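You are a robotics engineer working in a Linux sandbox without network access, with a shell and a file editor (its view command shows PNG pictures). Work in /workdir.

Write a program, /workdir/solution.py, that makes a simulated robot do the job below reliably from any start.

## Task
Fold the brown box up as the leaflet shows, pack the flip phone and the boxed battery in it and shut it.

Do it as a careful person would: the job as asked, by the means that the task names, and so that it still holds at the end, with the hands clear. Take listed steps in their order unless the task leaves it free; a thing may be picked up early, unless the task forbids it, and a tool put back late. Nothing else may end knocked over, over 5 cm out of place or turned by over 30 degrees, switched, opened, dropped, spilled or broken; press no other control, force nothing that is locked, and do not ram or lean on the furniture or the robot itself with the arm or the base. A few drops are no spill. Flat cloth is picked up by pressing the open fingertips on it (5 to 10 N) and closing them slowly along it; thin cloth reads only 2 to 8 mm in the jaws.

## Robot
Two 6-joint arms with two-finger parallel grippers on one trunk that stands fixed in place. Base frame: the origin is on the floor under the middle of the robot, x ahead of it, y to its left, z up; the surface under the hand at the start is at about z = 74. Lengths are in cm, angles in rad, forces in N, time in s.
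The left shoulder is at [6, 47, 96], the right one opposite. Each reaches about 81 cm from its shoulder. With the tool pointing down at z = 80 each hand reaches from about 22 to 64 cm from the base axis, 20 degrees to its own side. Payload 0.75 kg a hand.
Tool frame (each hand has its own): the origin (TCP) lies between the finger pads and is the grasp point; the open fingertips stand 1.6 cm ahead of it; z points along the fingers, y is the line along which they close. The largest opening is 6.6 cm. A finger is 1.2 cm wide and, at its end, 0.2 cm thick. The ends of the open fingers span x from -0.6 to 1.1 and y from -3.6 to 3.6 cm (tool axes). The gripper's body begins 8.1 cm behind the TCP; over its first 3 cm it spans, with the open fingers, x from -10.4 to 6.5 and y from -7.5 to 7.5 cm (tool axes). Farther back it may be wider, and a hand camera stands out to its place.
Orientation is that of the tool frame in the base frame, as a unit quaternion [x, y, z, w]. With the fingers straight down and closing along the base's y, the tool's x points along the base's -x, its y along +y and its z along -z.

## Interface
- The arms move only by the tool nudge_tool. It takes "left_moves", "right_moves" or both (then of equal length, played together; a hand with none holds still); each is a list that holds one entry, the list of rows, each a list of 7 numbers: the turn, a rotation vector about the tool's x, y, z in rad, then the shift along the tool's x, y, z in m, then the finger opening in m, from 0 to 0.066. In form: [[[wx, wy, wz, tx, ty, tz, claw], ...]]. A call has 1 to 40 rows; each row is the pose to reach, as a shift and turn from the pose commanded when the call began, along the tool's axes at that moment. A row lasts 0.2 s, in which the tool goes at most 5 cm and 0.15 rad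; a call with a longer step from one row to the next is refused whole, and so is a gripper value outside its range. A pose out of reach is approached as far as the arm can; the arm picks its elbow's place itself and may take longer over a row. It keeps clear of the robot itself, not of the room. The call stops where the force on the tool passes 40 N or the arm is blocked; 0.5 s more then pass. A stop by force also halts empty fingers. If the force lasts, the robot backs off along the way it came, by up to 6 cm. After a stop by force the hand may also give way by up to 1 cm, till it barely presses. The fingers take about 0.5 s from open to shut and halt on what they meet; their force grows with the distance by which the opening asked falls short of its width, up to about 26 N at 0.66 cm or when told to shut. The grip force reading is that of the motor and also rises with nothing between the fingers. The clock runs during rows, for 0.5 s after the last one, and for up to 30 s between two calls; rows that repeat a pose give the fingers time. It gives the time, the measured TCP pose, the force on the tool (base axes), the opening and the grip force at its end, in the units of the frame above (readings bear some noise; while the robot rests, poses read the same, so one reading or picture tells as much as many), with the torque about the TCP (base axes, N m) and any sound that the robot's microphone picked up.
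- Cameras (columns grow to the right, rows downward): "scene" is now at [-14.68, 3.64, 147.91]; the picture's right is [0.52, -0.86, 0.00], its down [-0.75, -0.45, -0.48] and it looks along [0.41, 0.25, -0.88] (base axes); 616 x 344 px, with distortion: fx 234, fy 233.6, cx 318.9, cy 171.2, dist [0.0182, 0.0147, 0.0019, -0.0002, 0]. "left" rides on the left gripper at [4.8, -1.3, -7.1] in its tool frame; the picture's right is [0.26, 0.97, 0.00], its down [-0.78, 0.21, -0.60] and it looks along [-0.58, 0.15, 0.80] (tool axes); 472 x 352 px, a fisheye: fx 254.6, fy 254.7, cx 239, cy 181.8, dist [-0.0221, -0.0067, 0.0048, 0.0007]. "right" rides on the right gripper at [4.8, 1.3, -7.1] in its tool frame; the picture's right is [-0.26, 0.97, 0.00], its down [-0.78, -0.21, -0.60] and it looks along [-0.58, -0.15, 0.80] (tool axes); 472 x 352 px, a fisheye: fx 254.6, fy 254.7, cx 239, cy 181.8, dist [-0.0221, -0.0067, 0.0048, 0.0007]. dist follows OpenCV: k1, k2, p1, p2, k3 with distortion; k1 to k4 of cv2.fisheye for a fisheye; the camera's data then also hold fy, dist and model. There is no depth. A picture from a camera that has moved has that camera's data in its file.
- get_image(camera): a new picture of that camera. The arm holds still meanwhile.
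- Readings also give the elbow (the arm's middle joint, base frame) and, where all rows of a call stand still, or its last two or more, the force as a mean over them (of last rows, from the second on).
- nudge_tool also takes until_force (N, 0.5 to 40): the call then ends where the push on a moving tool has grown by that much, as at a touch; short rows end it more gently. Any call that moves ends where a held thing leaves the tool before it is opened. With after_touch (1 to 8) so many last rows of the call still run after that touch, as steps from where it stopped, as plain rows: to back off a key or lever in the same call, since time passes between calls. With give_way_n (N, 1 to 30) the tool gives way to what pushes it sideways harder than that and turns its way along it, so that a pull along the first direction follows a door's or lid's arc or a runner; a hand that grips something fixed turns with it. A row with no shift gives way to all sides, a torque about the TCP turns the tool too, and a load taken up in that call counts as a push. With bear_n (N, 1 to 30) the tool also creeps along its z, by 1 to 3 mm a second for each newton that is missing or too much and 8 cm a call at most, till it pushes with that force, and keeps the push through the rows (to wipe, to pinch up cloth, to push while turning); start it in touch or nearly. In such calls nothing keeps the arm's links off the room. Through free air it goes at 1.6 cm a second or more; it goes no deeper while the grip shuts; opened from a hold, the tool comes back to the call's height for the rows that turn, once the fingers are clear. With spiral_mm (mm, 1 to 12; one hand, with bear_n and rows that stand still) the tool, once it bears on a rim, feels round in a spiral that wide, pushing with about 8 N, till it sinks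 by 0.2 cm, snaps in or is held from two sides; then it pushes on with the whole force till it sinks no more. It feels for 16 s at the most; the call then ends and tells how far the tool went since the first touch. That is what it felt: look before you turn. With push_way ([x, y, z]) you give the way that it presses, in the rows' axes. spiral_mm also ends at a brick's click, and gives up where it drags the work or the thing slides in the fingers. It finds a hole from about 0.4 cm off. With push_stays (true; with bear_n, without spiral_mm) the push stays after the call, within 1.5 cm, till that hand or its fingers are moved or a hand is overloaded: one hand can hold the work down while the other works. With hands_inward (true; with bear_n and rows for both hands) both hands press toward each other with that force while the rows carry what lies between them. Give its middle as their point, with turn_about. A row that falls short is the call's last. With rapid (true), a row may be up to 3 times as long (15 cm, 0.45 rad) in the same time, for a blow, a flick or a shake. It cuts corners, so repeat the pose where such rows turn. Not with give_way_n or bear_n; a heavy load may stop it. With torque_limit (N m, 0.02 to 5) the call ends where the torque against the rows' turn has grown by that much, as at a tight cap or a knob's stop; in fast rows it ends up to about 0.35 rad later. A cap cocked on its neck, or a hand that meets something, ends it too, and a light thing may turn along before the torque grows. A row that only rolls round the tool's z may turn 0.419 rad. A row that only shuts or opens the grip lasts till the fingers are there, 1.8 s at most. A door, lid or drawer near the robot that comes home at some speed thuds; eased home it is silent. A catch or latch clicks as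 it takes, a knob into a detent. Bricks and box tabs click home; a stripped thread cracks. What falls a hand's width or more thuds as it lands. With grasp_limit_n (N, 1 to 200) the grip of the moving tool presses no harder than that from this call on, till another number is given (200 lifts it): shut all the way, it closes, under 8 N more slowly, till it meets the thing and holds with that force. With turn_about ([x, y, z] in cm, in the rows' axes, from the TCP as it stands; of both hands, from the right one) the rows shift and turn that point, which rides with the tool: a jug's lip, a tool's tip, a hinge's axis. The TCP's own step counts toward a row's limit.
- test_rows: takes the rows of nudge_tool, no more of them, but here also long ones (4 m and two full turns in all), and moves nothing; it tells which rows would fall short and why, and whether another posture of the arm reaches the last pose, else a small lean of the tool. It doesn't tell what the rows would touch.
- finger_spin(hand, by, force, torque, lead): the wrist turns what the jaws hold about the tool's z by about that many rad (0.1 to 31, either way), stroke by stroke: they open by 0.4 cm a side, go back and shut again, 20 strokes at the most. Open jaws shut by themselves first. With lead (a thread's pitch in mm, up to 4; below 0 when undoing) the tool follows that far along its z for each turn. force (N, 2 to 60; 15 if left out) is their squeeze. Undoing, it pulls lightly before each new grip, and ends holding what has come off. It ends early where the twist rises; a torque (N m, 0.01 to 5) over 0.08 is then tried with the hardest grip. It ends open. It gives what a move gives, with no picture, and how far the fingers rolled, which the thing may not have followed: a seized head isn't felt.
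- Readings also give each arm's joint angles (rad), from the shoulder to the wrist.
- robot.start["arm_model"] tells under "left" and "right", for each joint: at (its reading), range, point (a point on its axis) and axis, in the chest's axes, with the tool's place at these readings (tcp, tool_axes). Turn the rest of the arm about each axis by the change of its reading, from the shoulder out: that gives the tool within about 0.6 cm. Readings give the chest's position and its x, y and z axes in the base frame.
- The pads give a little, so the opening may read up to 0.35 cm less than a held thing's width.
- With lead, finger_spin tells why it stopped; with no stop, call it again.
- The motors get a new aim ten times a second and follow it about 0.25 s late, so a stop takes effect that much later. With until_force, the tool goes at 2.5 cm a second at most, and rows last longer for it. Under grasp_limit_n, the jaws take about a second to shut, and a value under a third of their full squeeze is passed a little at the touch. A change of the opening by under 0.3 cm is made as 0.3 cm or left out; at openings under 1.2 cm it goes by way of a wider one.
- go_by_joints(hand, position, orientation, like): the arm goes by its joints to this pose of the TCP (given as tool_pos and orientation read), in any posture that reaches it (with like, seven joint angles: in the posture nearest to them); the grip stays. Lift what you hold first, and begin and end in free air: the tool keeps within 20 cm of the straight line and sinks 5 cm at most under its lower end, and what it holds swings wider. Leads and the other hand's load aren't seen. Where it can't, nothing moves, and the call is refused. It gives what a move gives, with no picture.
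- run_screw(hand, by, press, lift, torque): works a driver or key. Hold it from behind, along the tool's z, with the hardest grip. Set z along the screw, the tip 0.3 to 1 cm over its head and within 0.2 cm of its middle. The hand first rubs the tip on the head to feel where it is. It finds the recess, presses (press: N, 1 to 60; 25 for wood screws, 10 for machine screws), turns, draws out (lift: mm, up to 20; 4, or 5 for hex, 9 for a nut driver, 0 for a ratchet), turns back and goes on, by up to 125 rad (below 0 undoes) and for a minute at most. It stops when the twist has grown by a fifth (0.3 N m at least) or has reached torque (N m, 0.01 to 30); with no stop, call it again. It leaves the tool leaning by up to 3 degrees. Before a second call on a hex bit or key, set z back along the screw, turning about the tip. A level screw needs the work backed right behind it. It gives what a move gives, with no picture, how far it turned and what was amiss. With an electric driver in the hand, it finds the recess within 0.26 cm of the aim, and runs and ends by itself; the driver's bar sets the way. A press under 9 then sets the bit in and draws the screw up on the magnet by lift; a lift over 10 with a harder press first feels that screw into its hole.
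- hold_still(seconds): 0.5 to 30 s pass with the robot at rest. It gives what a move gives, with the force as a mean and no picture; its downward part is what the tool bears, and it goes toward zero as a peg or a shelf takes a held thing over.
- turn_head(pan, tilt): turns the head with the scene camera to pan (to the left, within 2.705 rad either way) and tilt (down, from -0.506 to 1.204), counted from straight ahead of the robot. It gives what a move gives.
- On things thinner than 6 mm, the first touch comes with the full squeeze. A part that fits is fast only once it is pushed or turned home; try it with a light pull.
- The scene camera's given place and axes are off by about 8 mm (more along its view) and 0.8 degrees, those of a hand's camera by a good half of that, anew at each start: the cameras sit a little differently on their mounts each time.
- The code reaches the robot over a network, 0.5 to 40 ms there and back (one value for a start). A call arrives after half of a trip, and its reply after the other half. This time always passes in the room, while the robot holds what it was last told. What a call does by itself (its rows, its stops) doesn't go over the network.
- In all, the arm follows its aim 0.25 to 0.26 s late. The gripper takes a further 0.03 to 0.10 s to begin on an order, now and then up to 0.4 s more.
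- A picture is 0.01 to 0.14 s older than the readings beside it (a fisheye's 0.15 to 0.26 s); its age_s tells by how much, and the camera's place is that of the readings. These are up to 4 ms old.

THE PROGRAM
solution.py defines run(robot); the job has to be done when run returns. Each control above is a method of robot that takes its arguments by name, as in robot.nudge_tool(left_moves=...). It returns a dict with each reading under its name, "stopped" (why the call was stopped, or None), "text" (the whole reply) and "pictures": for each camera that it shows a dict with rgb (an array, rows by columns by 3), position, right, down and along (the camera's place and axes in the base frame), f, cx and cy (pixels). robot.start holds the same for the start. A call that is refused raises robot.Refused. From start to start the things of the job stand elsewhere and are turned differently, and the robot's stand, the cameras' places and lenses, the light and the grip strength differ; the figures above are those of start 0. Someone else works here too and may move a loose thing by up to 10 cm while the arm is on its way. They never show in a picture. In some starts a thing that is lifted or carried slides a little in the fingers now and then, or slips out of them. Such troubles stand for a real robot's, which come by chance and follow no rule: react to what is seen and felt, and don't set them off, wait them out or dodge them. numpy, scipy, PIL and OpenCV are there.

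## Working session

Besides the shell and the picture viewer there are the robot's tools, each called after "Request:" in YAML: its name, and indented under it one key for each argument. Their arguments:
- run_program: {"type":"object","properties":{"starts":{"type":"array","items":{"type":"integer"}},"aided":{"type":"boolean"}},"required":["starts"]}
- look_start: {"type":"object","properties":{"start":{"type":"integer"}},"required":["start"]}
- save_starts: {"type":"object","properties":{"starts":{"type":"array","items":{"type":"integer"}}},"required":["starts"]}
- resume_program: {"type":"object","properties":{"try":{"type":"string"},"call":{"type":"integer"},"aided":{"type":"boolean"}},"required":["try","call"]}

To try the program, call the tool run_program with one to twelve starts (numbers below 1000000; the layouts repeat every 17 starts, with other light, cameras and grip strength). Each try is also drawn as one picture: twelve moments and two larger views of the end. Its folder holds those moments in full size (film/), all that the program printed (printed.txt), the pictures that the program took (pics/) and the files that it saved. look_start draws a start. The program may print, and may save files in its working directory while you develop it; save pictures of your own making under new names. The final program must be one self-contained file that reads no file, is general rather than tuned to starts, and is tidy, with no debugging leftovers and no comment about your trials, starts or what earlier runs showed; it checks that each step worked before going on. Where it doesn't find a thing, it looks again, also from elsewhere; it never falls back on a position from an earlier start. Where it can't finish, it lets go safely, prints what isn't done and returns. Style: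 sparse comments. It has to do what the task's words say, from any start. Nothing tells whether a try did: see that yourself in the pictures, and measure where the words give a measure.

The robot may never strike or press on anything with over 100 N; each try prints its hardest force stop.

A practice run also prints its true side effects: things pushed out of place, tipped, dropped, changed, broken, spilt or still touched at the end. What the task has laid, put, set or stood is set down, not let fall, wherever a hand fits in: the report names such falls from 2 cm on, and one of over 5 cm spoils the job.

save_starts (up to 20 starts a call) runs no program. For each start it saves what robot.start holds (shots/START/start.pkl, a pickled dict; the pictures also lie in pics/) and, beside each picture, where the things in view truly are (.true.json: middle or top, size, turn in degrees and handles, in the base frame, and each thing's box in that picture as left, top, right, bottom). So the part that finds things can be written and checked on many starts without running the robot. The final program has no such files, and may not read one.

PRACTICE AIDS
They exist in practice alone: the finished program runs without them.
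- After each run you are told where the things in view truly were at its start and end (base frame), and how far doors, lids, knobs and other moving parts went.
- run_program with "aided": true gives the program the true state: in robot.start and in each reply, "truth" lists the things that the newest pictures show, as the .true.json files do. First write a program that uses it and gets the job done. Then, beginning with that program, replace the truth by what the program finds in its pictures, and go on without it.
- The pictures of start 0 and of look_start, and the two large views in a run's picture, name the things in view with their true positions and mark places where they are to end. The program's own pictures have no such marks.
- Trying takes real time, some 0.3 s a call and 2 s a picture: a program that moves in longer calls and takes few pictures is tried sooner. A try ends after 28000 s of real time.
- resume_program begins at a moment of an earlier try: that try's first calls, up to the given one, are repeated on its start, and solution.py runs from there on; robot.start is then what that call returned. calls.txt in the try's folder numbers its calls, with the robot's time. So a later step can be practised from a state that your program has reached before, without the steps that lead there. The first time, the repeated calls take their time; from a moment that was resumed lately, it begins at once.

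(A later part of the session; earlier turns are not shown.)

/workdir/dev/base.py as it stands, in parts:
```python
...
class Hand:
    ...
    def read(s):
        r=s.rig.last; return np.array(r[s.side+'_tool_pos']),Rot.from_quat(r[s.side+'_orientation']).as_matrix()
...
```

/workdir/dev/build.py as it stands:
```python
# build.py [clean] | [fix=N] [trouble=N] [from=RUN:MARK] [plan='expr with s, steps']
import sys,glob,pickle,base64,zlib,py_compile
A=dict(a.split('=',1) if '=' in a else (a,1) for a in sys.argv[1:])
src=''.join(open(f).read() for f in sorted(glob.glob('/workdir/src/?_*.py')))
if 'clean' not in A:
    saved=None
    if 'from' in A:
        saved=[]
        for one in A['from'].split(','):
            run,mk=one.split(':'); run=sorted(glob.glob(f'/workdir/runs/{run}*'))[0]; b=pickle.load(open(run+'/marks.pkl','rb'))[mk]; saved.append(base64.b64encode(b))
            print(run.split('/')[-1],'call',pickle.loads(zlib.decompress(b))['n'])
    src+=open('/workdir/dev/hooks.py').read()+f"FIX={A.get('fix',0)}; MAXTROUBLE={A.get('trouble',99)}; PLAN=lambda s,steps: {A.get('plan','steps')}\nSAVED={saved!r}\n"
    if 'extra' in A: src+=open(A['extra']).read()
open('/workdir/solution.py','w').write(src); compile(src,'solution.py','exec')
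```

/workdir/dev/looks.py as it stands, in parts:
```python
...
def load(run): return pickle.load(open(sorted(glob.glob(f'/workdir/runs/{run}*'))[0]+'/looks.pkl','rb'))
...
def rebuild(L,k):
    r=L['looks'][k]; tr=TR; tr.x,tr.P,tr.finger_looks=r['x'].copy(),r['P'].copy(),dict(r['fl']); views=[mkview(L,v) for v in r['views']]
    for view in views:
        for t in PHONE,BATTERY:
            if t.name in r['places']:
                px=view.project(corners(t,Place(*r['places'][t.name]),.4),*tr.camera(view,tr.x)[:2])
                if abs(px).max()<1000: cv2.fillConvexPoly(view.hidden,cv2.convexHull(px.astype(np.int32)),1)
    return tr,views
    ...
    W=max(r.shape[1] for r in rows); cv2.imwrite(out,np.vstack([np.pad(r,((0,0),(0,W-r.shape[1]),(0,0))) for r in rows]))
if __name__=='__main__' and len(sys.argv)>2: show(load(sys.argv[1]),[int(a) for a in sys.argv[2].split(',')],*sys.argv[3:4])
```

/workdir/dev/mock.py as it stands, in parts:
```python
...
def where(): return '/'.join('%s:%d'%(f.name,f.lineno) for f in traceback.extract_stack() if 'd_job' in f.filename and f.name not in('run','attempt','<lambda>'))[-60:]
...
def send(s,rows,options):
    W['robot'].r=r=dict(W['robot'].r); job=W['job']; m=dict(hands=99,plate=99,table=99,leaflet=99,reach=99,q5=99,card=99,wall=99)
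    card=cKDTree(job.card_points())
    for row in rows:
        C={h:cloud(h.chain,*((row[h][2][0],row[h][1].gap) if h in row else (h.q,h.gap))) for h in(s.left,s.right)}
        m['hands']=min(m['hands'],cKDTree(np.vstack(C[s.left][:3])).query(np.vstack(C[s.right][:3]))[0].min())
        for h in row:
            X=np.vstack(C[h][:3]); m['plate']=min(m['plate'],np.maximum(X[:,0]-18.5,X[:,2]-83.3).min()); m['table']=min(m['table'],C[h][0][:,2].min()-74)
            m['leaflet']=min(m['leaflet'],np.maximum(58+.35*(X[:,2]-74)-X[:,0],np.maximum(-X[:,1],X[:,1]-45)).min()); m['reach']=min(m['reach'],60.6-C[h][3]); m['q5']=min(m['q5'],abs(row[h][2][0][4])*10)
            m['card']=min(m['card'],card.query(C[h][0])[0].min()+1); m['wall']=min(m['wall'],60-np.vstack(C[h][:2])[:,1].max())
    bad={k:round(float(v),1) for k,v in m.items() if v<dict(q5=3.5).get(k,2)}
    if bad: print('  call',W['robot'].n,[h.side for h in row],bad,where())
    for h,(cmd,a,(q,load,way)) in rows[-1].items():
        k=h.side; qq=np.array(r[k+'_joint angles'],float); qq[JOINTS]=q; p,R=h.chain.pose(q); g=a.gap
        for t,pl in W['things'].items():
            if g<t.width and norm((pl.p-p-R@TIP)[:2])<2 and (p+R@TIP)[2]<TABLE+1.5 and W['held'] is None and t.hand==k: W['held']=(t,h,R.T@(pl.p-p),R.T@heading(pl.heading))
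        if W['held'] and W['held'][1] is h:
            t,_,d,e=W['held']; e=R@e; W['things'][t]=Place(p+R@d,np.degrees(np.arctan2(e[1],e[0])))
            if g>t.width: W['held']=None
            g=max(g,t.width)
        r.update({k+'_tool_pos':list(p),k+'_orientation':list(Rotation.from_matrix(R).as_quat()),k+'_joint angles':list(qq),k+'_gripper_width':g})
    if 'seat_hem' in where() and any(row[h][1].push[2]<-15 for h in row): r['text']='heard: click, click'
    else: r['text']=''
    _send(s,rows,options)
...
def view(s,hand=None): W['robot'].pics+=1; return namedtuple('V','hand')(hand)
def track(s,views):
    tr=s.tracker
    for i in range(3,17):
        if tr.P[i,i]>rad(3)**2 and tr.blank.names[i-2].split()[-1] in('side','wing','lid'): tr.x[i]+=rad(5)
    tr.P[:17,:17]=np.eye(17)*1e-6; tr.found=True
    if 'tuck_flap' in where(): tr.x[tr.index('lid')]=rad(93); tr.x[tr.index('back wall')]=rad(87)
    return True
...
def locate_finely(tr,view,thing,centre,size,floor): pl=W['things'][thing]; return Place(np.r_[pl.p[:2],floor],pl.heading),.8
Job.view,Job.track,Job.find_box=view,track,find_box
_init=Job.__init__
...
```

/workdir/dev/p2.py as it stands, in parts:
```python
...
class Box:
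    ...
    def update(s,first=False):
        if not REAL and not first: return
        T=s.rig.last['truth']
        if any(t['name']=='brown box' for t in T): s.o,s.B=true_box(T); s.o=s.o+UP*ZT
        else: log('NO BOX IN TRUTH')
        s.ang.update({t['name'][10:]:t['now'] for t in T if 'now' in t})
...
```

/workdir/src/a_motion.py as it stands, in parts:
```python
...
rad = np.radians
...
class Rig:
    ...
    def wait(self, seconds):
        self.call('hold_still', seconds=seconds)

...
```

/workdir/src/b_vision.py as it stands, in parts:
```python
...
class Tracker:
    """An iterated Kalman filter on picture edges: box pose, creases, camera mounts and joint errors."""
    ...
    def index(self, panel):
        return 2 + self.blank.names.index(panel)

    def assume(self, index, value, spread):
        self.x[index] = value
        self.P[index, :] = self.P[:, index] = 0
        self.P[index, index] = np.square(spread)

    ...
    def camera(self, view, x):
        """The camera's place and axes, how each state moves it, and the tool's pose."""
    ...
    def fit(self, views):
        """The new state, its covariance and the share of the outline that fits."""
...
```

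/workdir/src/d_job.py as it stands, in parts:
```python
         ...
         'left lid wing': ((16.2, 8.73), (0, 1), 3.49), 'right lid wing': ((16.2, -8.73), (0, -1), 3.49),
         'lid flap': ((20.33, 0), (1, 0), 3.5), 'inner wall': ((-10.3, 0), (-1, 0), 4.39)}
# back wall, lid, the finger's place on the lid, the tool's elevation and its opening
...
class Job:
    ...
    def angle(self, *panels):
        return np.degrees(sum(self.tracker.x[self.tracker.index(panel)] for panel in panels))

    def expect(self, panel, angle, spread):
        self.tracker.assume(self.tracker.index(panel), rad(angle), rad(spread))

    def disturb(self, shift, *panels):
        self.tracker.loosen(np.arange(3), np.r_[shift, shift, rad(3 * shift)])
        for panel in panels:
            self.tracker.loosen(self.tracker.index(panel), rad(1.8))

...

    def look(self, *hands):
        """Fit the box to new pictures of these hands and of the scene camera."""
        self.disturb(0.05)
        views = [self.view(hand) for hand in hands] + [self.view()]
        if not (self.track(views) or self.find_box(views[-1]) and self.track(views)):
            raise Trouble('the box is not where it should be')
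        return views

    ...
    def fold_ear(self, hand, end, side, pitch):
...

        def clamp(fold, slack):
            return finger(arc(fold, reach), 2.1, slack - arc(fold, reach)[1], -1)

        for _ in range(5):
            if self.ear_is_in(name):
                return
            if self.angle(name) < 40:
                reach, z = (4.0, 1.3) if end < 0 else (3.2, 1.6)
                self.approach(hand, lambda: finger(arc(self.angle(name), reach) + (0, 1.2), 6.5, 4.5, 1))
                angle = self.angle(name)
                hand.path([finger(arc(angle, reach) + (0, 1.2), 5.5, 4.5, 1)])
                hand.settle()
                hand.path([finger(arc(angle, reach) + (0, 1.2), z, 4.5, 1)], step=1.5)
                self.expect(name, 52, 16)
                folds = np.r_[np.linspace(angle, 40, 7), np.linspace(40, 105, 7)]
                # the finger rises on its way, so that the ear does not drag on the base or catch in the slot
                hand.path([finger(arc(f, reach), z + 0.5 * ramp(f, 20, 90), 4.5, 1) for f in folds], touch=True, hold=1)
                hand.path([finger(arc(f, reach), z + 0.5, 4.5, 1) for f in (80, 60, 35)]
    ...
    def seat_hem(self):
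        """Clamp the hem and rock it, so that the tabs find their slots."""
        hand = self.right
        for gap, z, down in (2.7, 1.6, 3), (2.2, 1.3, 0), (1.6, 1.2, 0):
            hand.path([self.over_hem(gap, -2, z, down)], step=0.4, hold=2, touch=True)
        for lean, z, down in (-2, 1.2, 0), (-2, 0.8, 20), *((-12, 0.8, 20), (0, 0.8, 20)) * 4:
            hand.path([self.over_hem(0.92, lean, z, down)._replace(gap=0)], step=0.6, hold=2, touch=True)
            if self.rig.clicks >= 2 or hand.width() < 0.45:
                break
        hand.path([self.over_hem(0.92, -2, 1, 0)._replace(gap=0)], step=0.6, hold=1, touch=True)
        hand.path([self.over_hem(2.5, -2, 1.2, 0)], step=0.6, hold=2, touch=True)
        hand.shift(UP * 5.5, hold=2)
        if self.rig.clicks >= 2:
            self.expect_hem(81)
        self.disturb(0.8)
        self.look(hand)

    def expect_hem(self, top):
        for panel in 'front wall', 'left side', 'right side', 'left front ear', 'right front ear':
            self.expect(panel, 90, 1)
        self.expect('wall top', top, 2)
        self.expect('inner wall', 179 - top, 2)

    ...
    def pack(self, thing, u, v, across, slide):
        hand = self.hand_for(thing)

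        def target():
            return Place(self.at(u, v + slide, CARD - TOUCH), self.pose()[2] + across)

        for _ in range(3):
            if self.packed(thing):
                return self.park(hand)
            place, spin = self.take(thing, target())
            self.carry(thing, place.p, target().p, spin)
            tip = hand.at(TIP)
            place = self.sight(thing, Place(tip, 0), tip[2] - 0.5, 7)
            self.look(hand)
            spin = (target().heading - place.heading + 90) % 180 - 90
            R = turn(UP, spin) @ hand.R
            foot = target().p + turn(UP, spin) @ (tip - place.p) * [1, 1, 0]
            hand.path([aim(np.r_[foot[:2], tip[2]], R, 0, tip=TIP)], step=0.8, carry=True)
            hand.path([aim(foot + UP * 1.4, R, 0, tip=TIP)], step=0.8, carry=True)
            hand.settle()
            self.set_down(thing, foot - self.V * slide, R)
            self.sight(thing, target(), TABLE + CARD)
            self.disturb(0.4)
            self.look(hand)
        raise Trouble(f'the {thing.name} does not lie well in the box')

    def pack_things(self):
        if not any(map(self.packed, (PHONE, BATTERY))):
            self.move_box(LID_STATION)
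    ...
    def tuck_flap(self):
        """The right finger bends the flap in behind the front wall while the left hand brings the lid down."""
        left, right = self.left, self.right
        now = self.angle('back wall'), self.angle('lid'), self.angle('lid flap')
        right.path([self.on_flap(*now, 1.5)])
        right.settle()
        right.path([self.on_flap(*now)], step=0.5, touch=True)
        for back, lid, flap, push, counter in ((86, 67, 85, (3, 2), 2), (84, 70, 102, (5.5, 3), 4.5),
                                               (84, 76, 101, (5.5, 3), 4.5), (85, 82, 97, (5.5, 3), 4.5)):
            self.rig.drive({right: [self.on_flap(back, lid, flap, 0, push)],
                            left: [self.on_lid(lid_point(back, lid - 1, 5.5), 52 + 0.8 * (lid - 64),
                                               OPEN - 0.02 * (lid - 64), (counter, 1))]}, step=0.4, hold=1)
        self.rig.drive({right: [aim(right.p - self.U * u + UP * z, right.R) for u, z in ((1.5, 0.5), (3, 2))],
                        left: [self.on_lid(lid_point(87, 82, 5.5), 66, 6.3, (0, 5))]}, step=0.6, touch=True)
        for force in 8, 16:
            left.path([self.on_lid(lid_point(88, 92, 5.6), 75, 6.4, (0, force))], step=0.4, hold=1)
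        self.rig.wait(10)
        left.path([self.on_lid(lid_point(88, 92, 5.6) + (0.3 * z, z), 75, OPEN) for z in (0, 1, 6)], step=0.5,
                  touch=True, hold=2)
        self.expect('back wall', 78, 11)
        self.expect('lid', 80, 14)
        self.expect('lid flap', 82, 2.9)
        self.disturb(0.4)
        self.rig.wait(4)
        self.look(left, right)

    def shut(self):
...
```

```bash
cd /workdir && python3 - <<'EOF'
p='/workdir/src/d_job.py'; s=open(p).read()
def rep(a,b,n=1):
    global s
    assert s.count(a)==n,(a,s.count(a)); s=s.replace(a,b)
rep('''    def look(self, *hands):
        """Fit the box to new pictures of these hands and of the scene camera."""
        self.disturb(0.05)
        views = [self.view(hand) for hand in hands] + [self.view()]
        if not''','''    def look(self, *hands, guesses=()):
        """Fit the box to new pictures of these hands and of the scene camera, from the guess that suits them best."""
        def evidence(guess):
            for expectation in guess:
                self.expect(*expectation)
            return self.tracker.evidence(views, self.tracker.fit(views)[0], np.zeros(len(self.tracker.blank.names), bool))

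        self.disturb(0.05)
        views = [self.view(hand) for hand in hands] + [self.view()]
        for expectation in max(guesses, key=evidence, default=()):
            self.expect(*expectation)
        if not''')
rep("""        self.expect('back wall', 78, 11)
        self.expect('lid', 80, 14)
        self.expect('lid flap', 82, 2.9)
        self.disturb(0.4)
        self.rig.wait(4)
        self.look(left, right)
""","""        self.disturb(0.4)
        self.rig.wait(4)
        self.look(left, right, guesses=((('back wall', 87, 1.5), ('lid', 93, 2.5), ('lid flap', 86, 2)),
                                        (('back wall', 86, 2.5), ('lid', 72, 6), ('lid flap', 72, 6)),
                                        (('back wall', 58, 8), ('lid', 55, 8), ('lid flap', 72, 6))))
""")
rep("""        if self.rig.clicks >= 2:
            self.expect_hem(81)
        self.disturb(0.8)
        self.look(hand)
""","""        self.disturb(0.8)
        if self.rig.clicks >= 2:
            self.expect_hem(81)
            self.look(hand)
        else:
            self.look(hand, guesses=((('front wall', 87, 2.5), ('wall top', 76, 2.5), ('inner wall', 100, 2.5)),
                                     (('front wall', 55, 10), ('wall top', 52, 5), ('inner wall', 45, 15))))
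""")
rep("""                reach, z = (4.0, 1.3) if end < 0 else (3.2, 1.6)
""","""                reach, z = (4.0, 1.3) if end < 0 else (3.2, 1.6)
                self.expect(name, self.angle(name), 5)
""")
open(p,'w').write(s)
p='/workdir/dev/mock.py'; s=open(p).read()
rep("        r.update({k+'_tool_pos'","        if 'seat_hem' in where(): g=max(g,.84)\n        r.update({k+'_tool_pos'")
rep("Job.view,Job.track,Job.find_box=view,track,find_box","Job.view,Job.track,Job.find_box=view,track,find_box; Tracker.evidence=lambda *a:0; Tracker.fit=lambda s,v:(s.x,)")
open(p,'w').write(s)
EOF
timeout 500 python3 dev/mock.py 3 2>&1 | grep -v "q5': 3\.[345]}" | cut -c1-170 | tail -30; cat > /tmp/t.py <<'EOF'
exec(open('/workdir/dev/looks.py').read().split("if __name__")[0])
for run,k in ('043_start2',121),('043_start4',89):
  L=load(run)
  for g in ((('back wall', 87, 1.5), ('lid', 93, 2.5), ('lid flap', 86, 2)),(('back wall', 86, 2.5), ('lid', 72, 6), ('lid flap', 72, 6)),(('back wall', 58, 8), ('lid', 55, 8), ('lid flap', 72, 6))):
    tr,views=rebuild(L,k)
    for n,a,s in g: tr.assume(tr.index(n),rad(a),rad(s))
    t=time.time(); x,P,sh=tr.fit(views); print(np.degrees([x[tr.index(n)] for n in('back wall','lid','lid flap')]),np.array(sh),tr.evidence(views,x,np.zeros(15,bool)),time.time()-t)
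EOF
python3 /tmp/t.py
```

```text
start 3 [ 36.3  21.3 -18. ] (array([39.7, 38.2]), -33.0) (array([38.4, -2.6]), 97.0)
  call 0 ['right'] {'reach': 1.1} survey:170/park:165
  call 144 ['left'] {'hands': 1.4} fold_ears:443/fold_ear:411
  call 188 ['right'] {'table': 1.8} fold_front:569/raise_front_wall:481
  call 223 ['left'] {'leaflet': 1.0} fold_lid_flaps:367/fold:357/bend:316
  call 224 ['left'] {'leaflet': 0.7} fold_lid_flaps:367/fold:357/bend:318
  call 225 ['left'] {'leaflet': 0.9} fold_lid_flaps:367/fold:357/bend:320
  call 226 ['left'] {'leaflet': 1.0, 'q5': 3.2} fold_lid_flaps:367/fold:357/bend:327
  call 227 ['left'] {'leaflet': 1.8, 'q5': 3.2} fold_lid_flaps:367/fold:357/bend:343
  call 229 ['left'] {'leaflet': 1.3} fold_lid_flaps:367/fold:357/bend:318
  call 230 ['left'] {'leaflet': 1.6} fold_lid_flaps:367/fold:357/bend:320
  call 231 ['left'] {'leaflet': 1.6, 'q5': 2.8} fold_lid_flaps:367/fold:357/bend:327
  call 232 ['left'] {'q5': 2.7} fold_lid_flaps:367/fold:357/bend:343
  call 234 ['left'] {'leaflet': 1.9} fold_lid_flaps:367/fold:357/bend:318
  call 236 ['left'] {'q5': 2.7} fold_lid_flaps:367/fold:357/bend:336
  call 237 ['left'] {'q5': 2.6} fold_lid_flaps:367/fold:357/bend:339
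  call 239 ['left'] {'q5': 2.9} fold_lid_flaps:367/fold:357/bend:343
  call 321 ['left'] {'reach': 1.7} shut:845/lift_lid:778
  call 328 ['left'] {'card': 1.1} shut:846/swing_lid:807
  call 330 ['left'] {'card': 1.5} shut:846/swing_lid:810
  end calls 347 t 780 pics 174 cpu 12
[87.22 90.8  85.92] [0.98 1.   0.93] 104.7009081183798 0.18365764617919922
[87.34 90.39 71.57] [0.98 1.   0.92] 102.52449360925833 0.8792288303375244
[52.2 48.9 71. ] [0.78 0.44 0.82] 11.521269853544029 1.608039379119873
[87.39 90.7  85.71] [0.99 1.   0.95] 94.90523815077077 0.18087077140808105
[89.01 84.33 73.55] [0.88 0.96 0.95] 74.89871213874663 0.9340856075286865
[60.08 44.29 71.43] [0.19 0.49 0.85] -2.069830829285351 1.5986011028289795
```

```bash
cd /workdir
python3 dev/build.py fix=0 trouble=6
```

```text
(no output)
```

Request:
run_program:
  starts: [7,0,6,9,13,14]
  aided: true

```text
start 7: the program ran to its end; ended at 1025 s after 682 calls; force stops 0; side effects: none; picture: runs/045_start7/film.png
truly, at the start (base frame, cm): brown box middle [31.3, 20.6, 74.1], turned -63.0 degrees; flip phone middle [31.4, 53.1, 74.9], turned 47.0 degrees; brown box inside top [31.5, 20.7, 74.3], turned -63.0 degrees; boxed battery middle [30.8, -14.8, 74.8], turned 161.0 degrees; brown box right front ear middle [29.3, 6.9, 74.1], turned to -0.0 degrees (shut 90.0, open 0.0); brown box right side middle [36.4, 10.5, 74.1], turned to 0.0 degrees (shut 90.0, open 0.0); brown box wall top middle [22.1, 15.9, 74.1], turned to -0.0 degrees (shut 90.0, open 0.0); brown box inner wall middle [19.9, 14.8, 74.1], turned to -0.0 degrees (shut 90.0, open 0.0); brown box front wall middle [24.3, 17.1, 74.1], turned to -0.0 degrees (shut 90.0, open 0.0); brown box right back ear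 middle [43.3, 14.0, 74.1], turned to 0.0 degrees (shut 90.0, open 0.0); brown box left back ear middle [33.1, 34.2, 74.1], turned to 0.0 degrees (shut 90.0, open 0.0); brown box left side middle [26.2, 30.7, 74.1], turned to 0.0 degrees (shut 90.0, open 0.0); brown box left lid wing middle [40.4, 36.7, 74.1], turned to 0.0 degrees (shut 90.0, open 0.0); brown box back wall middle [38.3, 24.1, 74.1], turned to -0.0 degrees (shut 90.0, open 0.0); brown box left front ear middle [19.0, 27.1, 74.1], turned to -0.0 degrees (shut 90.0, open 0.0); brown box right lid wing middle [49.7, 18.4, 74.1], turned to 0.0 degrees (shut 90.0, open 0.0)
truly, at the end (base frame, cm): brown box middle [37.6, 2.2, 74.1], turned -1.0 degrees; brown box inside top [37.6, 2.4, 74.3], turned -1.0 degrees; red charging lead middle [29.0, -25.9, 74.2]; red small plug middle [42.1, -22.7, 74.4], turned -90.0 degrees; red large plug middle [42.1, -29.1, 74.4], turned -90.0 degrees; brown box wall top middle [37.5, -3.2, 78.4], turned to 94.0 degrees (shut 90.0, open 0.0); yellow small plug middle [42.1, -35.5, 74.4], turned -90.0 degrees; yellow charging lead middle [29.0, -38.7, 74.2]; brown box front wall middle [37.5, -3.5, 76.3], turned to 89.3 degrees (shut 90.0, open 0.0); brown box inner wall middle [37.5, -2.8, 76.3], turned to 85.0 degrees (shut 90.0, open 0.0); brown box lid flap middle [37.5, -2.3, 76.6], turned to 86.1 degrees (shut 90.0, open 0.0); yellow large plug middle [42.1, -41.9, 74.4], turned -90.0 degrees; brown box lid middle [37.6, 2.9, 78.4], turned to 93.3 degrees (shut 90.0, open 0.0); brown box left side middle [28.5, 2.4, 76.3], turned to 90.3 degrees (shut 90.0, open 0.0); brown box left lid wing middle [29.1, 2.8, 76.9], turned to 98.4 degrees (shut 90.0, open 0.0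); brown box right side middle [46.8, 2.0, 76.3], turned to 89.8 degrees (shut 90.0, open 0.0)
truly, parts that move: brown box right front ear turns from 90 (shut) to 0 (open) degrees: -0 at the start, -27.2 to 158.1 on the way, 89.5 at the end; brown box right side turns from 90 (shut) to 0 (open) degrees: 0 at the start, 0 to 147.7 on the way, 89.8 at the end; brown box wall top turns from 90 (shut) to 0 (open) degrees: -0 at the start, -0.1 to 98.6 on the way, 94 at the end; brown box inner wall turns from 90 (shut) to 0 (open) degrees: -0 at the start, -0.2 to 109.4 on the way, 85 at the end; brown box front wall turns from 90 (shut) to 0 (open) degrees: -0 at the start, -0.3 to 90.9 on the way, 89.3 at the end; brown box right back ear turns from 90 (shut) to 0 (open) degrees: 0 at the start, -27.6 to 159.4 on the way, 89.6 at the end; brown box left back ear turns from 90 (shut) to 0 (open) degrees: 0 at the start, -51.1 to 155.6 on the way, 89.4 at the end; brown box left side turns from 90 (shut) to 0 (open) degrees: 0 at the start, 0 to 152.2 on the way, 90.3 at the end

start 0: the program ran to its end; ended at 917 s after 639 calls; force stops 2, the hardest at 40 N; side effects: return box is still touched; return box front is still touched; return box roll is still touched; return box inner is still touched; picture: runs/045_start0/film.png
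truly, at the start (base frame, cm): brown box middle [35.6, 15.4, 74.1], turned -108.0 degrees; flip phone middle [43.4, 42.3, 74.9], turned -143.0 degrees; brown box inside top [35.8, 15.4, 74.3], turned -108.0 degrees; boxed battery middle [43.8, -9.8, 74.8], turned 30.0 degrees; brown box right side middle [32.1, 4.6, 74.1], turned to 0.0 degrees (shut 90.0, open 0.0); brown box right front ear middle [24.5, 7.1, 74.1], turned to -0.0 degrees (shut 90.0, open 0.0); brown box right back ear middle [39.5, 2.3, 74.1], turned to 0.0 degrees (shut 90.0, open 0.0); brown box front wall middle [28.2, 17.8, 74.1], turned to -0.0 degrees (shut 90.0, open 0.0); brown box wall top middle [25.8, 18.6, 74.1], turned to -0.0 degrees (shut 90.0, open 0.0); brown box inner wall middle [23.5, 19.3, 74.1], turned to -0.0 degrees (shut 90.0, open 0.0); brown box back wall middle [43.1, 13.0, 74.1], turned to -0.0 degrees (shut 90.0, open 0.0); brown box right lid wing middle [47.1, 0.9, 74.1], turned to 0.0 degrees (shut 90.0, open 0.0); brown box left front ear middle [31.5, 28.6, 74.1], turned to -0.0 degrees (shut 90.0, open 0.0); brown box lid middle [50.0, 10.7, 74.1], turned to -0.0 degrees (shut 90.0, open 0.0); brown box left side middle [39.1, 26.2, 74.1], turned to 0.0 degrees (shut 90.0, open 0.0); brown box left back ear middle [46.5, 23.8, 74.1], turned to 0.0 degrees (shut 90.0, open 0.0)
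truly, at the end (base frame, cm): brown box middle [39.2, 4.6, 74.7], turned -4.0 degrees; flip phone middle [43.4, 42.3, 74.9], turned -143.0 degrees; brown box inside top [39.2, 4.8, 74.9], turned -4.0 degrees; boxed battery middle [50.9, -13.3, 74.8], turned 1.0 degrees; brown box front wall middle [38.8, -2.4, 75.8], turned to 55.8 degrees (shut 90.0, open 0.0); brown box inner wall middle [38.8, -1.6, 78.3], turned to 75.7 degrees (shut 90.0, open 0.0); brown box wall top middle [38.7, -3.7, 77.8], turned to 47.9 degrees (shut 90.0, open 0.0); brown box left front ear middle [32.4, -0.6, 76.3], turned to 87.5 degrees (shut 90.0, open 0.0); brown box right front ear middle [45.3, -1.2, 76.3], turned to 92.0 degrees (shut 90.0, open 0.0); brown box lid middle [40.3, 19.7, 76.2], turned to -0.1 degrees (shut 90.0, open 0.0); brown box back wall middle [39.8, 12.4, 75.5], turned to -0.6 degrees (shut 90.0, open 0.0); brown box left back ear middle [32.9, 10.2, 77.4], turned to 89.9 degrees (shut 90.0, open 0.0); brown box left side middle [30.1, 5.0, 76.9], turned to 90.1 degrees (shut 90.0, open 0.0); brown box right side middle [48.3, 3.8, 76.9], turned to 90.0 degrees (shut 90.0, open 0.0); brown box right back ear middle [46.3, 9.2, 77.4], turned to 91.2 degrees (shut 90.0, open 0.0); brown box left lid wing middle [30.0, 20.6, 76.2], turned to 0.4 degrees (shut 90.0, open 0.0)
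truly, parts that move: brown box right side turns from 90 (shut) to 0 (open) degrees: 0 at the start, 0 to 137 on the way, 90 at the end; brown box right front ear turns from 90 (shut) to 0 (open) degrees: -0 at the start, -5.5 to 156.6 on the way, 92 at the end; brown box right back ear turns from 90 (shut) to 0 (open) degrees: 0 at the start, -5.5 to 158.6 on the way, 91.2 at the end; brown box front wall turns from 90 (shut) to 0 (open) degrees: -0 at the start, -0.2 to 91.5 on the way, 55.8 at the end; brown box wall top turns from 90 (shut) to 0 (open) degrees: -0 at the start, -0.1 to 98.5 on the way, 47.9 at the end; brown box inner wall turns from 90 (shut) to 0 (open) degrees: -0 at the start, -0.1 to 78 on the way, 75.7 at the end; brown box back wall turns from 90 (shut) to 0 (open) degrees: -0 at the start, -0.9 to 2.5 on the way, -0.6 at the end; brown box right lid wing turns from 90 (shut) to 0 (open) degrees: 0 at the start, 0 to 0.8 on the way, 0.7 at the end

start 6: the program ran to its end; ended at 1270 s after 891 calls; force stops 0; side effects: return box lid is still touched; picture: runs/045_start6/film.png
truly, at the start (base frame, cm): brown box middle [37.3, 15.5, 74.1], turned -87.0 degrees; flip phone middle [42.1, 42.7, 74.9], turned -9.0 degrees; brown box inside top [37.5, 15.5, 74.3], turned -87.0 degrees; boxed battery middle [35.1, -5.7, 74.8], turned -18.0 degrees; brown box left side middle [36.7, 26.8, 74.1], turned to 0.0 degrees (shut 90.0, open 0.0); brown box right front ear middle [29.9, 3.8, 74.1], turned to -0.0 degrees (shut 90.0, open 0.0); brown box left front ear middle [28.7, 26.3, 74.1], turned to -0.0 degrees (shut 90.0, open 0.0); brown box left back ear middle [44.5, 27.2, 74.1], turned to 0.0 degrees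 (shut 90.0, open 0.0); brown box right side middle [37.9, 4.2, 74.1], turned to 0.0 degrees (shut 90.0, open 0.0); brown box wall top middle [27.0, 14.9, 74.1], turned to -0.0 degrees (shut 90.0, open 0.0); brown box front wall middle [29.5, 15.1, 74.1], turned to -0.0 degrees (shut 90.0, open 0.0); brown box inner wall middle [24.6, 14.8, 74.1], turned to -0.0 degrees (shut 90.0, open 0.0); brown box right back ear middle [45.7, 4.6, 74.1], turned to 0.0 degrees (shut 90.0, open 0.0); brown box left lid wing middle [52.1, 26.5, 74.1], turned to 0.0 degrees (shut 90.0, open 0.0); brown box back wall middle [45.1, 15.9, 74.1], turned to -0.0 degrees (shut 90.0, open 0.0); brown box right lid wing middle [53.2, 6.1, 74.1], turned to 0.0 degrees (shut 90.0, open 0.0)
truly, at the end (base frame, cm): brown box middle [38.2, 1.9, 74.1], turned 6.0 degrees; flip phone middle [35.8, 0.8, 75.2], turned 12.0 degrees; brown box inside top [38.2, 2.1, 74.3], turned 6.0 degrees; boxed battery middle [43.8, 1.4, 75.1], turned 4.0 degrees; brown box lid flap middle [38.1, 2.6, 81.0], turned to 52.4 degrees (shut 90.0, open 0.0); brown box lid middle [37.6, 8.1, 77.8], turned to 134.8 degrees (shut 90.0, open 0.0); brown box right lid wing middle [44.9, 8.2, 77.4], turned to 150.7 degrees (shut 90.0, open 0.0); brown box back wall middle [37.4, 9.7, 74.2], turned to 2.3 degrees (shut 90.0, open 0.0); brown box right back ear middle [44.9, 6.6, 76.3], turned to 124.5 degrees (shut 90.0, open 0.0); brown box left lid wing middle [30.1, 6.3, 77.2], turned to 133.9 degrees (shut 90.0, open 0.0); brown box wall top middle [38.8, -3.4, 78.4], turned to 94.9 degrees (shut 90.0, open 0.0); brown box left back ear middle [30.3, 4.5, 76.3], turned to 141.7 degrees (shut 90.0, open 0.0); brown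 box inner wall middle [38.8, -3.0, 76.3], turned to 84.1 degrees (shut 90.0, open 0.0); brown box right side middle [47.3, 2.9, 76.3], turned to 89.8 degrees (shut 90.0, open 0.0); brown box front wall middle [38.8, -3.7, 76.3], turned to 89.3 degrees (shut 90.0, open 0.0); brown box left side middle [29.1, 0.9, 76.3], turned to 90.1 degrees (shut 90.0, open 0.0)
truly, parts that move: brown box left side turns from 90 (shut) to 0 (open) degrees: 0 at the start, 0 to 155.6 on the way, 90.1 at the end; brown box right front ear turns from 90 (shut) to 0 (open) degrees: -0 at the start, -25.2 to 157.2 on the way, 89.6 at the end; brown box left front ear turns from 90 (shut) to 0 (open) degrees: -0 at the start, -62.3 to 154.9 on the way, 89.6 at the end; brown box left back ear turns from 90 (shut) to 0 (open) degrees: 0 at the start, -62.3 to 156.2 on the way, 141.7 at the end; brown box right side turns from 90 (shut) to 0 (open) degrees: 0 at the start, 0 to 147.1 on the way, 89.8 at the end; brown box wall top turns from 90 (shut) to 0 (open) degrees: -0 at the start, -0 to 98.5 on the way, 94.9 at the end; brown box front wall turns from 90 (shut) to 0 (open) degrees: -0 at the start, -0.3 to 90.8 on the way, 89.3 at the end; brown box inner wall turns from 90 (shut) to 0 (open) degrees: -0 at the start, -0.2 to 109.1 on the way, 84.1 at the end

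start 9: the program ran to its end; ended at 858 s after 596 calls; force stops 2, the hardest at 42 N; side effects: none; picture: runs/045_start9/film.png
truly, at the start (base frame, cm): brown box middle [37.4, 13.7, 74.1], turned -103.0 degrees; flip phone middle [49.8, 35.9, 74.9], turned -149.0 degrees; brown box inside top [37.6, 13.7, 74.3], turned -103.0 degrees; boxed battery middle [41.2, -11.1, 74.8], turned 177.0 degrees; brown box right front ear middle [27.0, 4.5, 74.1], turned to -0.0 degrees (shut 90.0, open 0.0); brown box right side middle [34.8, 2.7, 74.1], turned to 0.0 degrees (shut 90.0, open 0.0); brown box left side middle [40.0, 24.7, 74.1], turned to 0.0 degrees (shut 90.0, open 0.0); brown box left front ear middle [32.1, 26.5, 74.1], turned to -0.0 degrees (shut 90.0, open 0.0); brown box right back ear middle [42.4, 0.9, 74.1], turned to 0.0 degrees (shut 90.0, open 0.0); brown box left back ear middle [47.5, 22.9, 74.1], turned to 0.0 degrees (shut 90.0, open 0.0); brown box front wall middle [29.8, 15.5, 74.1], turned to -0.0 degrees (shut 90.0, open 0.0); brown box wall top middle [27.4, 16.1, 74.1], turned to -0.0 degrees (shut 90.0, open 0.0); brown box inner wall middle [25.0, 16.6, 74.1], turned to -0.0 degrees (shut 90.0, open 0.0); brown box back wall middle [45.0, 11.9, 74.1], turned to -0.0 degrees (shut 90.0, open 0.0); brown box right lid wing middle [50.0, 0.2, 74.1], turned to 0.0 degrees (shut 90.0, open 0.0); brown box left lid wing middle [54.7, 20.2, 74.1], turned to 0.0 degrees (shut 90.0, open 0.0)
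truly, at the end (base frame, cm): brown box middle [39.3, 2.5, 74.2], turned -18.0 degrees; flip phone middle [40.0, 42.2, 74.9], turned -180.0 degrees; brown box inside top [39.3, 2.7, 74.3], turned -18.0 degrees; boxed battery middle [51.0, -12.9, 74.8], turned -180.0 degrees; red charging lead middle [34.0, -30.9, 74.2]; red small plug middle [47.1, -27.7, 74.4], turned -90.0 degrees; brown box wall top middle [37.6, -2.5, 78.4], turned to 93.0 degrees (shut 90.0, open 0.0); brown box front wall middle [37.5, -2.8, 76.3], turned to 89.3 degrees (shut 90.0, open 0.0); brown box inner wall middle [37.7, -2.2, 76.3], turned to 86.1 degrees (shut 90.0, open 0.0); red large plug middle [47.1, -34.1, 74.4], turned -90.0 degrees; yellow charging lead middle [34.0, -43.7, 74.2]; yellow small plug middle [47.1, -40.5, 74.4], turned -90.0 degrees; brown box left lid wing middle [35.2, 20.1, 75.5], turned to 60.1 degrees (shut 90.0, open 0.0); brown box right side middle [48.0, -0.4, 76.3], turned to 89.5 degrees (shut 90.0, open 0.0); brown box lid flap middle [46.2, 23.4, 74.2], turned to 0.4 degrees (shut 90.0, open 0.0); brown box left side middle [30.6, 5.5, 76.3], turned to 89.9 degrees (shut 90.0, open 0.0)
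truly, parts that move: brown box right front ear turns from 90 (shut) to 0 (open) degrees: -0 at the start, -26.8 to 156.3 on the way, 89.5 at the end; brown box right side turns from 90 (shut) to 0 (open) degrees: 0 at the start, 0 to 147.6 on the way, 89.5 at the end; brown box left side turns from 90 (shut) to 0 (open) degrees: 0 at the start, 0 to 151.7 on the way, 89.9 at the end; brown box left front ear turns from 90 (shut) to 0 (open) degrees: -0 at the start, -49.2 to 154.5 on the way, 89.5 at the end; brown box right back ear turns from 90 (shut) to 0 (open) degrees: 0 at the start, -27.3 to 157 on the way, 90.2 at the end; brown box left back ear turns from 90 (shut) to 0 (open) degrees: 0 at the start, -49.1 to 160.9 on the way, 90 at the end; brown box front wall turns from 90 (shut) to 0 (open) degrees: -0 at the start, -0.3 to 90.7 on the way, 89.3 at the end; brown box wall top turns from 90 (shut) to 0 (open) degrees: -0 at the start, -0.1 to 98.5 on the way, 93 at the end
Not done: folding the wings and the flap, packing, shutting the lid (stopped in row 3 (left hand): the force on the tool passed its limit at 40 N (the readings are from after the stop); the commanded pose is now the measured one).

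start 13: the program ran to its end; ended at 1112 s after 725 calls; force stops 0; side effects: none; picture: runs/045_start13/film.png
truly, at the start (base frame, cm): brown box middle [35.3, 12.7, 74.1], turned -79.0 degrees; flip phone middle [44.7, 41.4, 74.9], turned -177.0 degrees; brown box inside top [35.4, 12.7, 74.3], turned -79.0 degrees; boxed battery middle [42.2, -5.8, 74.8], turned 121.0 degrees; yellow large plug middle [42.1, -41.9, 74.4], turned -90.0 degrees; yellow charging lead middle [29.0, -38.7, 74.2]; yellow small plug middle [42.1, -35.5, 74.4], turned -90.0 degrees; brown box left side middle [33.1, 23.8, 74.1], turned to 0.0 degrees (shut 90.0, open 0.0); brown box left front ear middle [25.2, 22.2, 74.1], turned to -0.0 degrees (shut 90.0, open 0.0); brown box left back ear middle [40.7, 25.3, 74.1], turned to 0.0 degrees (shut 90.0, open 0.0); red large plug middle [42.1, -29.1, 74.4], turned -90.0 degrees; brown box front wall middle [27.6, 11.2, 74.1], turned to -0.0 degrees (shut 90.0, open 0.0); brown box back wall middle [43.0, 14.2, 74.1], turned to -0.0 degrees (shut 90.0, open 0.0); brown box left lid wing middle [48.4, 25.7, 74.1], turned to 0.0 degrees (shut 90.0, open 0.0); brown box wall top middle [25.1, 10.7, 74.1], turned to -0.0 degrees (shut 90.0, open 0.0); brown box inner wall middle [22.7, 10.2, 74.1], turned to -0.0 degrees (shut 90.0, open 0.0)
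truly, at the end (base frame, cm): brown box inside top [37.6, 2.6, 74.3], turned 0.0 degrees; red charging lead middle [29.0, -25.9, 74.2]; red small plug middle [42.1, -22.7, 74.4], turned -90.0 degrees; red large plug middle [42.1, -29.1, 74.4], turned -90.0 degrees; brown box wall top middle [37.5, -3.0, 78.4], turned to 91.9 degrees (shut 90.0, open 0.0); yellow small plug middle [42.1, -35.5, 74.4], turned -90.0 degrees; yellow charging lead middle [29.0, -38.7, 74.2]; brown box left front ear middle [31.1, -2.9, 76.3], turned to 89.5 degrees (shut 90.0, open 0.0); brown box front wall middle [37.5, -3.3, 76.3], turned to 89.3 degrees (shut 90.0, open 0.0); brown box inner wall middle [37.5, -2.6, 76.3], turned to 87.1 degrees (shut 90.0, open 0.0); brown box lid flap middle [37.5, -2.1, 76.2], turned to 84.0 degrees (shut 90.0, open 0.0); yellow large plug middle [42.1, -41.9, 74.4], turned -90.0 degrees; brown box lid middle [37.6, 3.1, 78.2], turned to 95.5 degrees (shut 90.0, open 0.0); brown box left side middle [28.4, 2.4, 76.3], turned to 89.8 degrees (shut 90.0, open 0.0); brown box left lid wing middle [29.1, 3.0, 76.6], turned to 98.7 degrees (shut 90.0, open 0.0); brown box right side middle [46.7, 2.3, 76.3], turned to 89.9 degrees (shut 90.0, open 0.0)
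truly, parts that move: brown box left side turns from 90 (shut) to 0 (open) degrees: 0 at the start, 0 to 149.2 on the way, 89.8 at the end; brown box left front ear turns from 90 (shut) to 0 (open) degrees: -0 at the start, -31.4 to 154 on the way, 89.5 at the end; brown box left back ear turns from 90 (shut) to 0 (open) degrees: 0 at the start, -32 to 155.9 on the way, 89.4 at the end; brown box front wall turns from 90 (shut) to 0 (open) degrees: -0 at the start, -0.2 to 90.8 on the way, 89.3 at the end; brown box back wall turns from 90 (shut) to 0 (open) degrees: -0 at the start, -0.5 to 90.7 on the way, 87.3 at the end; brown box left lid wing turns from 90 (shut) to 0 (open) degrees: 0 at the start, 0 to 166.6 on the way, 98.7 at the end; brown box wall top turns from 90 (shut) to 0 (open) degrees: -0 at the start, -0.1 to 97.9 on the way, 91.9 at the end; brown box inner wall turns from 90 (shut) to 0 (open) degrees: -0 at the start, -0 to 110.5 on the way, 87.1 at the end

start 14: the program ran to its end; ended at 963 s after 639 calls; force stops 0; side effects: none; picture: runs/045_start14/film.png
truly, at the start (base frame, cm): brown box middle [37.2, 8.6, 74.1], turned -82.0 degrees; flip phone middle [30.8, 37.3, 74.9], turned -78.0 degrees; brown box inside top [37.3, 8.7, 74.3], turned -82.0 degrees; boxed battery middle [53.7, -10.7, 74.8], turned 57.0 degrees; yellow large plug middle [42.1, -46.9, 74.4], turned -90.0 degrees; yellow charging lead middle [29.0, -43.7, 74.2]; yellow small plug middle [42.1, -40.5, 74.4], turned -90.0 degrees; brown box left side middle [35.7, 19.9, 74.1], turned to 0.0 degrees (shut 90.0, open 0.0); brown box left back ear middle [43.4, 20.9, 74.1], turned to 0.0 degrees (shut 90.0, open 0.0); red large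 plug middle [42.1, -34.1, 74.4], turned -90.0 degrees; brown box left front ear middle [27.7, 18.8, 74.1], turned to -0.0 degrees (shut 90.0, open 0.0); brown box left lid wing middle [51.1, 20.8, 74.1], turned to 0.0 degrees (shut 90.0, open 0.0); red charging lead middle [29.0, -30.9, 74.2]; charging chart middle [75.5, -56.5, 84.7], turned -90.0 degrees; red small plug middle [42.1, -27.7, 74.4], turned -90.0 degrees; brown box back wall middle [44.9, 9.7, 74.1], turned to -0.0 degrees (shut 90.0, open 0.0)
truly, at the end (base frame, cm): brown box inside top [38.2, 3.1, 74.3], turned 0.0 degrees; red charging lead middle [29.0, -30.9, 74.2]; red small plug middle [42.1, -27.7, 74.4], turned -90.0 degrees; red large plug middle [42.1, -34.1, 74.4], turned -90.0 degrees; brown box wall top middle [38.3, -2.4, 78.4], turned to 94.0 degrees (shut 90.0, open 0.0); brown box front wall middle [38.3, -2.7, 76.3], turned to 89.3 degrees (shut 90.0, open 0.0); brown box inner wall middle [38.3, -2.0, 76.3], turned to 85.0 degrees (shut 90.0, open 0.0); brown box lid flap middle [38.3, -1.6, 76.2], turned to 84.0 degrees (shut 90.0, open 0.0); yellow small plug middle [42.1, -40.5, 74.4], turned -90.0 degrees; yellow charging lead middle [29.0, -43.7, 74.2]; brown box lid middle [38.2, 3.6, 78.2], turned to 95.5 degrees (shut 90.0, open 0.0); brown box left side middle [29.1, 2.9, 76.3], turned to 90.1 degrees (shut 90.0, open 0.0); brown box left lid wing middle [29.7, 3.4, 76.6], turned to 96.9 degrees (shut 90.0, open 0.0); yellow large plug middle [42.1, -46.9, 74.4], turned -90.0 degrees; brown box right side middle [47.4, 3.0, 76.3], turned to 89.8 degrees (shut 90.0, open 0.0); brown box left back ear middle [31.5, 8.2, 76.3], turned to 89.4 degrees (shut 90.0, open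 0.0)
truly, parts that move: brown box left side turns from 90 (shut) to 0 (open) degrees: 0 at the start, 0 to 155.4 on the way, 90.1 at the end; brown box left back ear turns from 90 (shut) to 0 (open) degrees: 0 at the start, -61.3 to 155.1 on the way, 89.4 at the end; brown box left front ear turns from 90 (shut) to 0 (open) degrees: -0 at the start, -61.3 to 154.2 on the way, 89.6 at the end; brown box left lid wing turns from 90 (shut) to 0 (open) degrees: 0 at the start, 0 to 164.9 on the way, 96.9 at the end; brown box back wall turns from 90 (shut) to 0 (open) degrees: -0 at the start, -0.5 to 90.6 on the way, 87.3 at the end; brown box right front ear turns from 90 (shut) to 0 (open) degrees: -0 at the start, -22.2 to 155.1 on the way, 89.5 at the end; brown box right side turns from 90 (shut) to 0 (open) degrees: 0 at the start, 0 to 146 on the way, 89.8 at the end; brown box right back ear turns from 90 (shut) to 0 (open) degrees: 0 at the start, -22.6 to 155 on the way, 89.3 at the end
```

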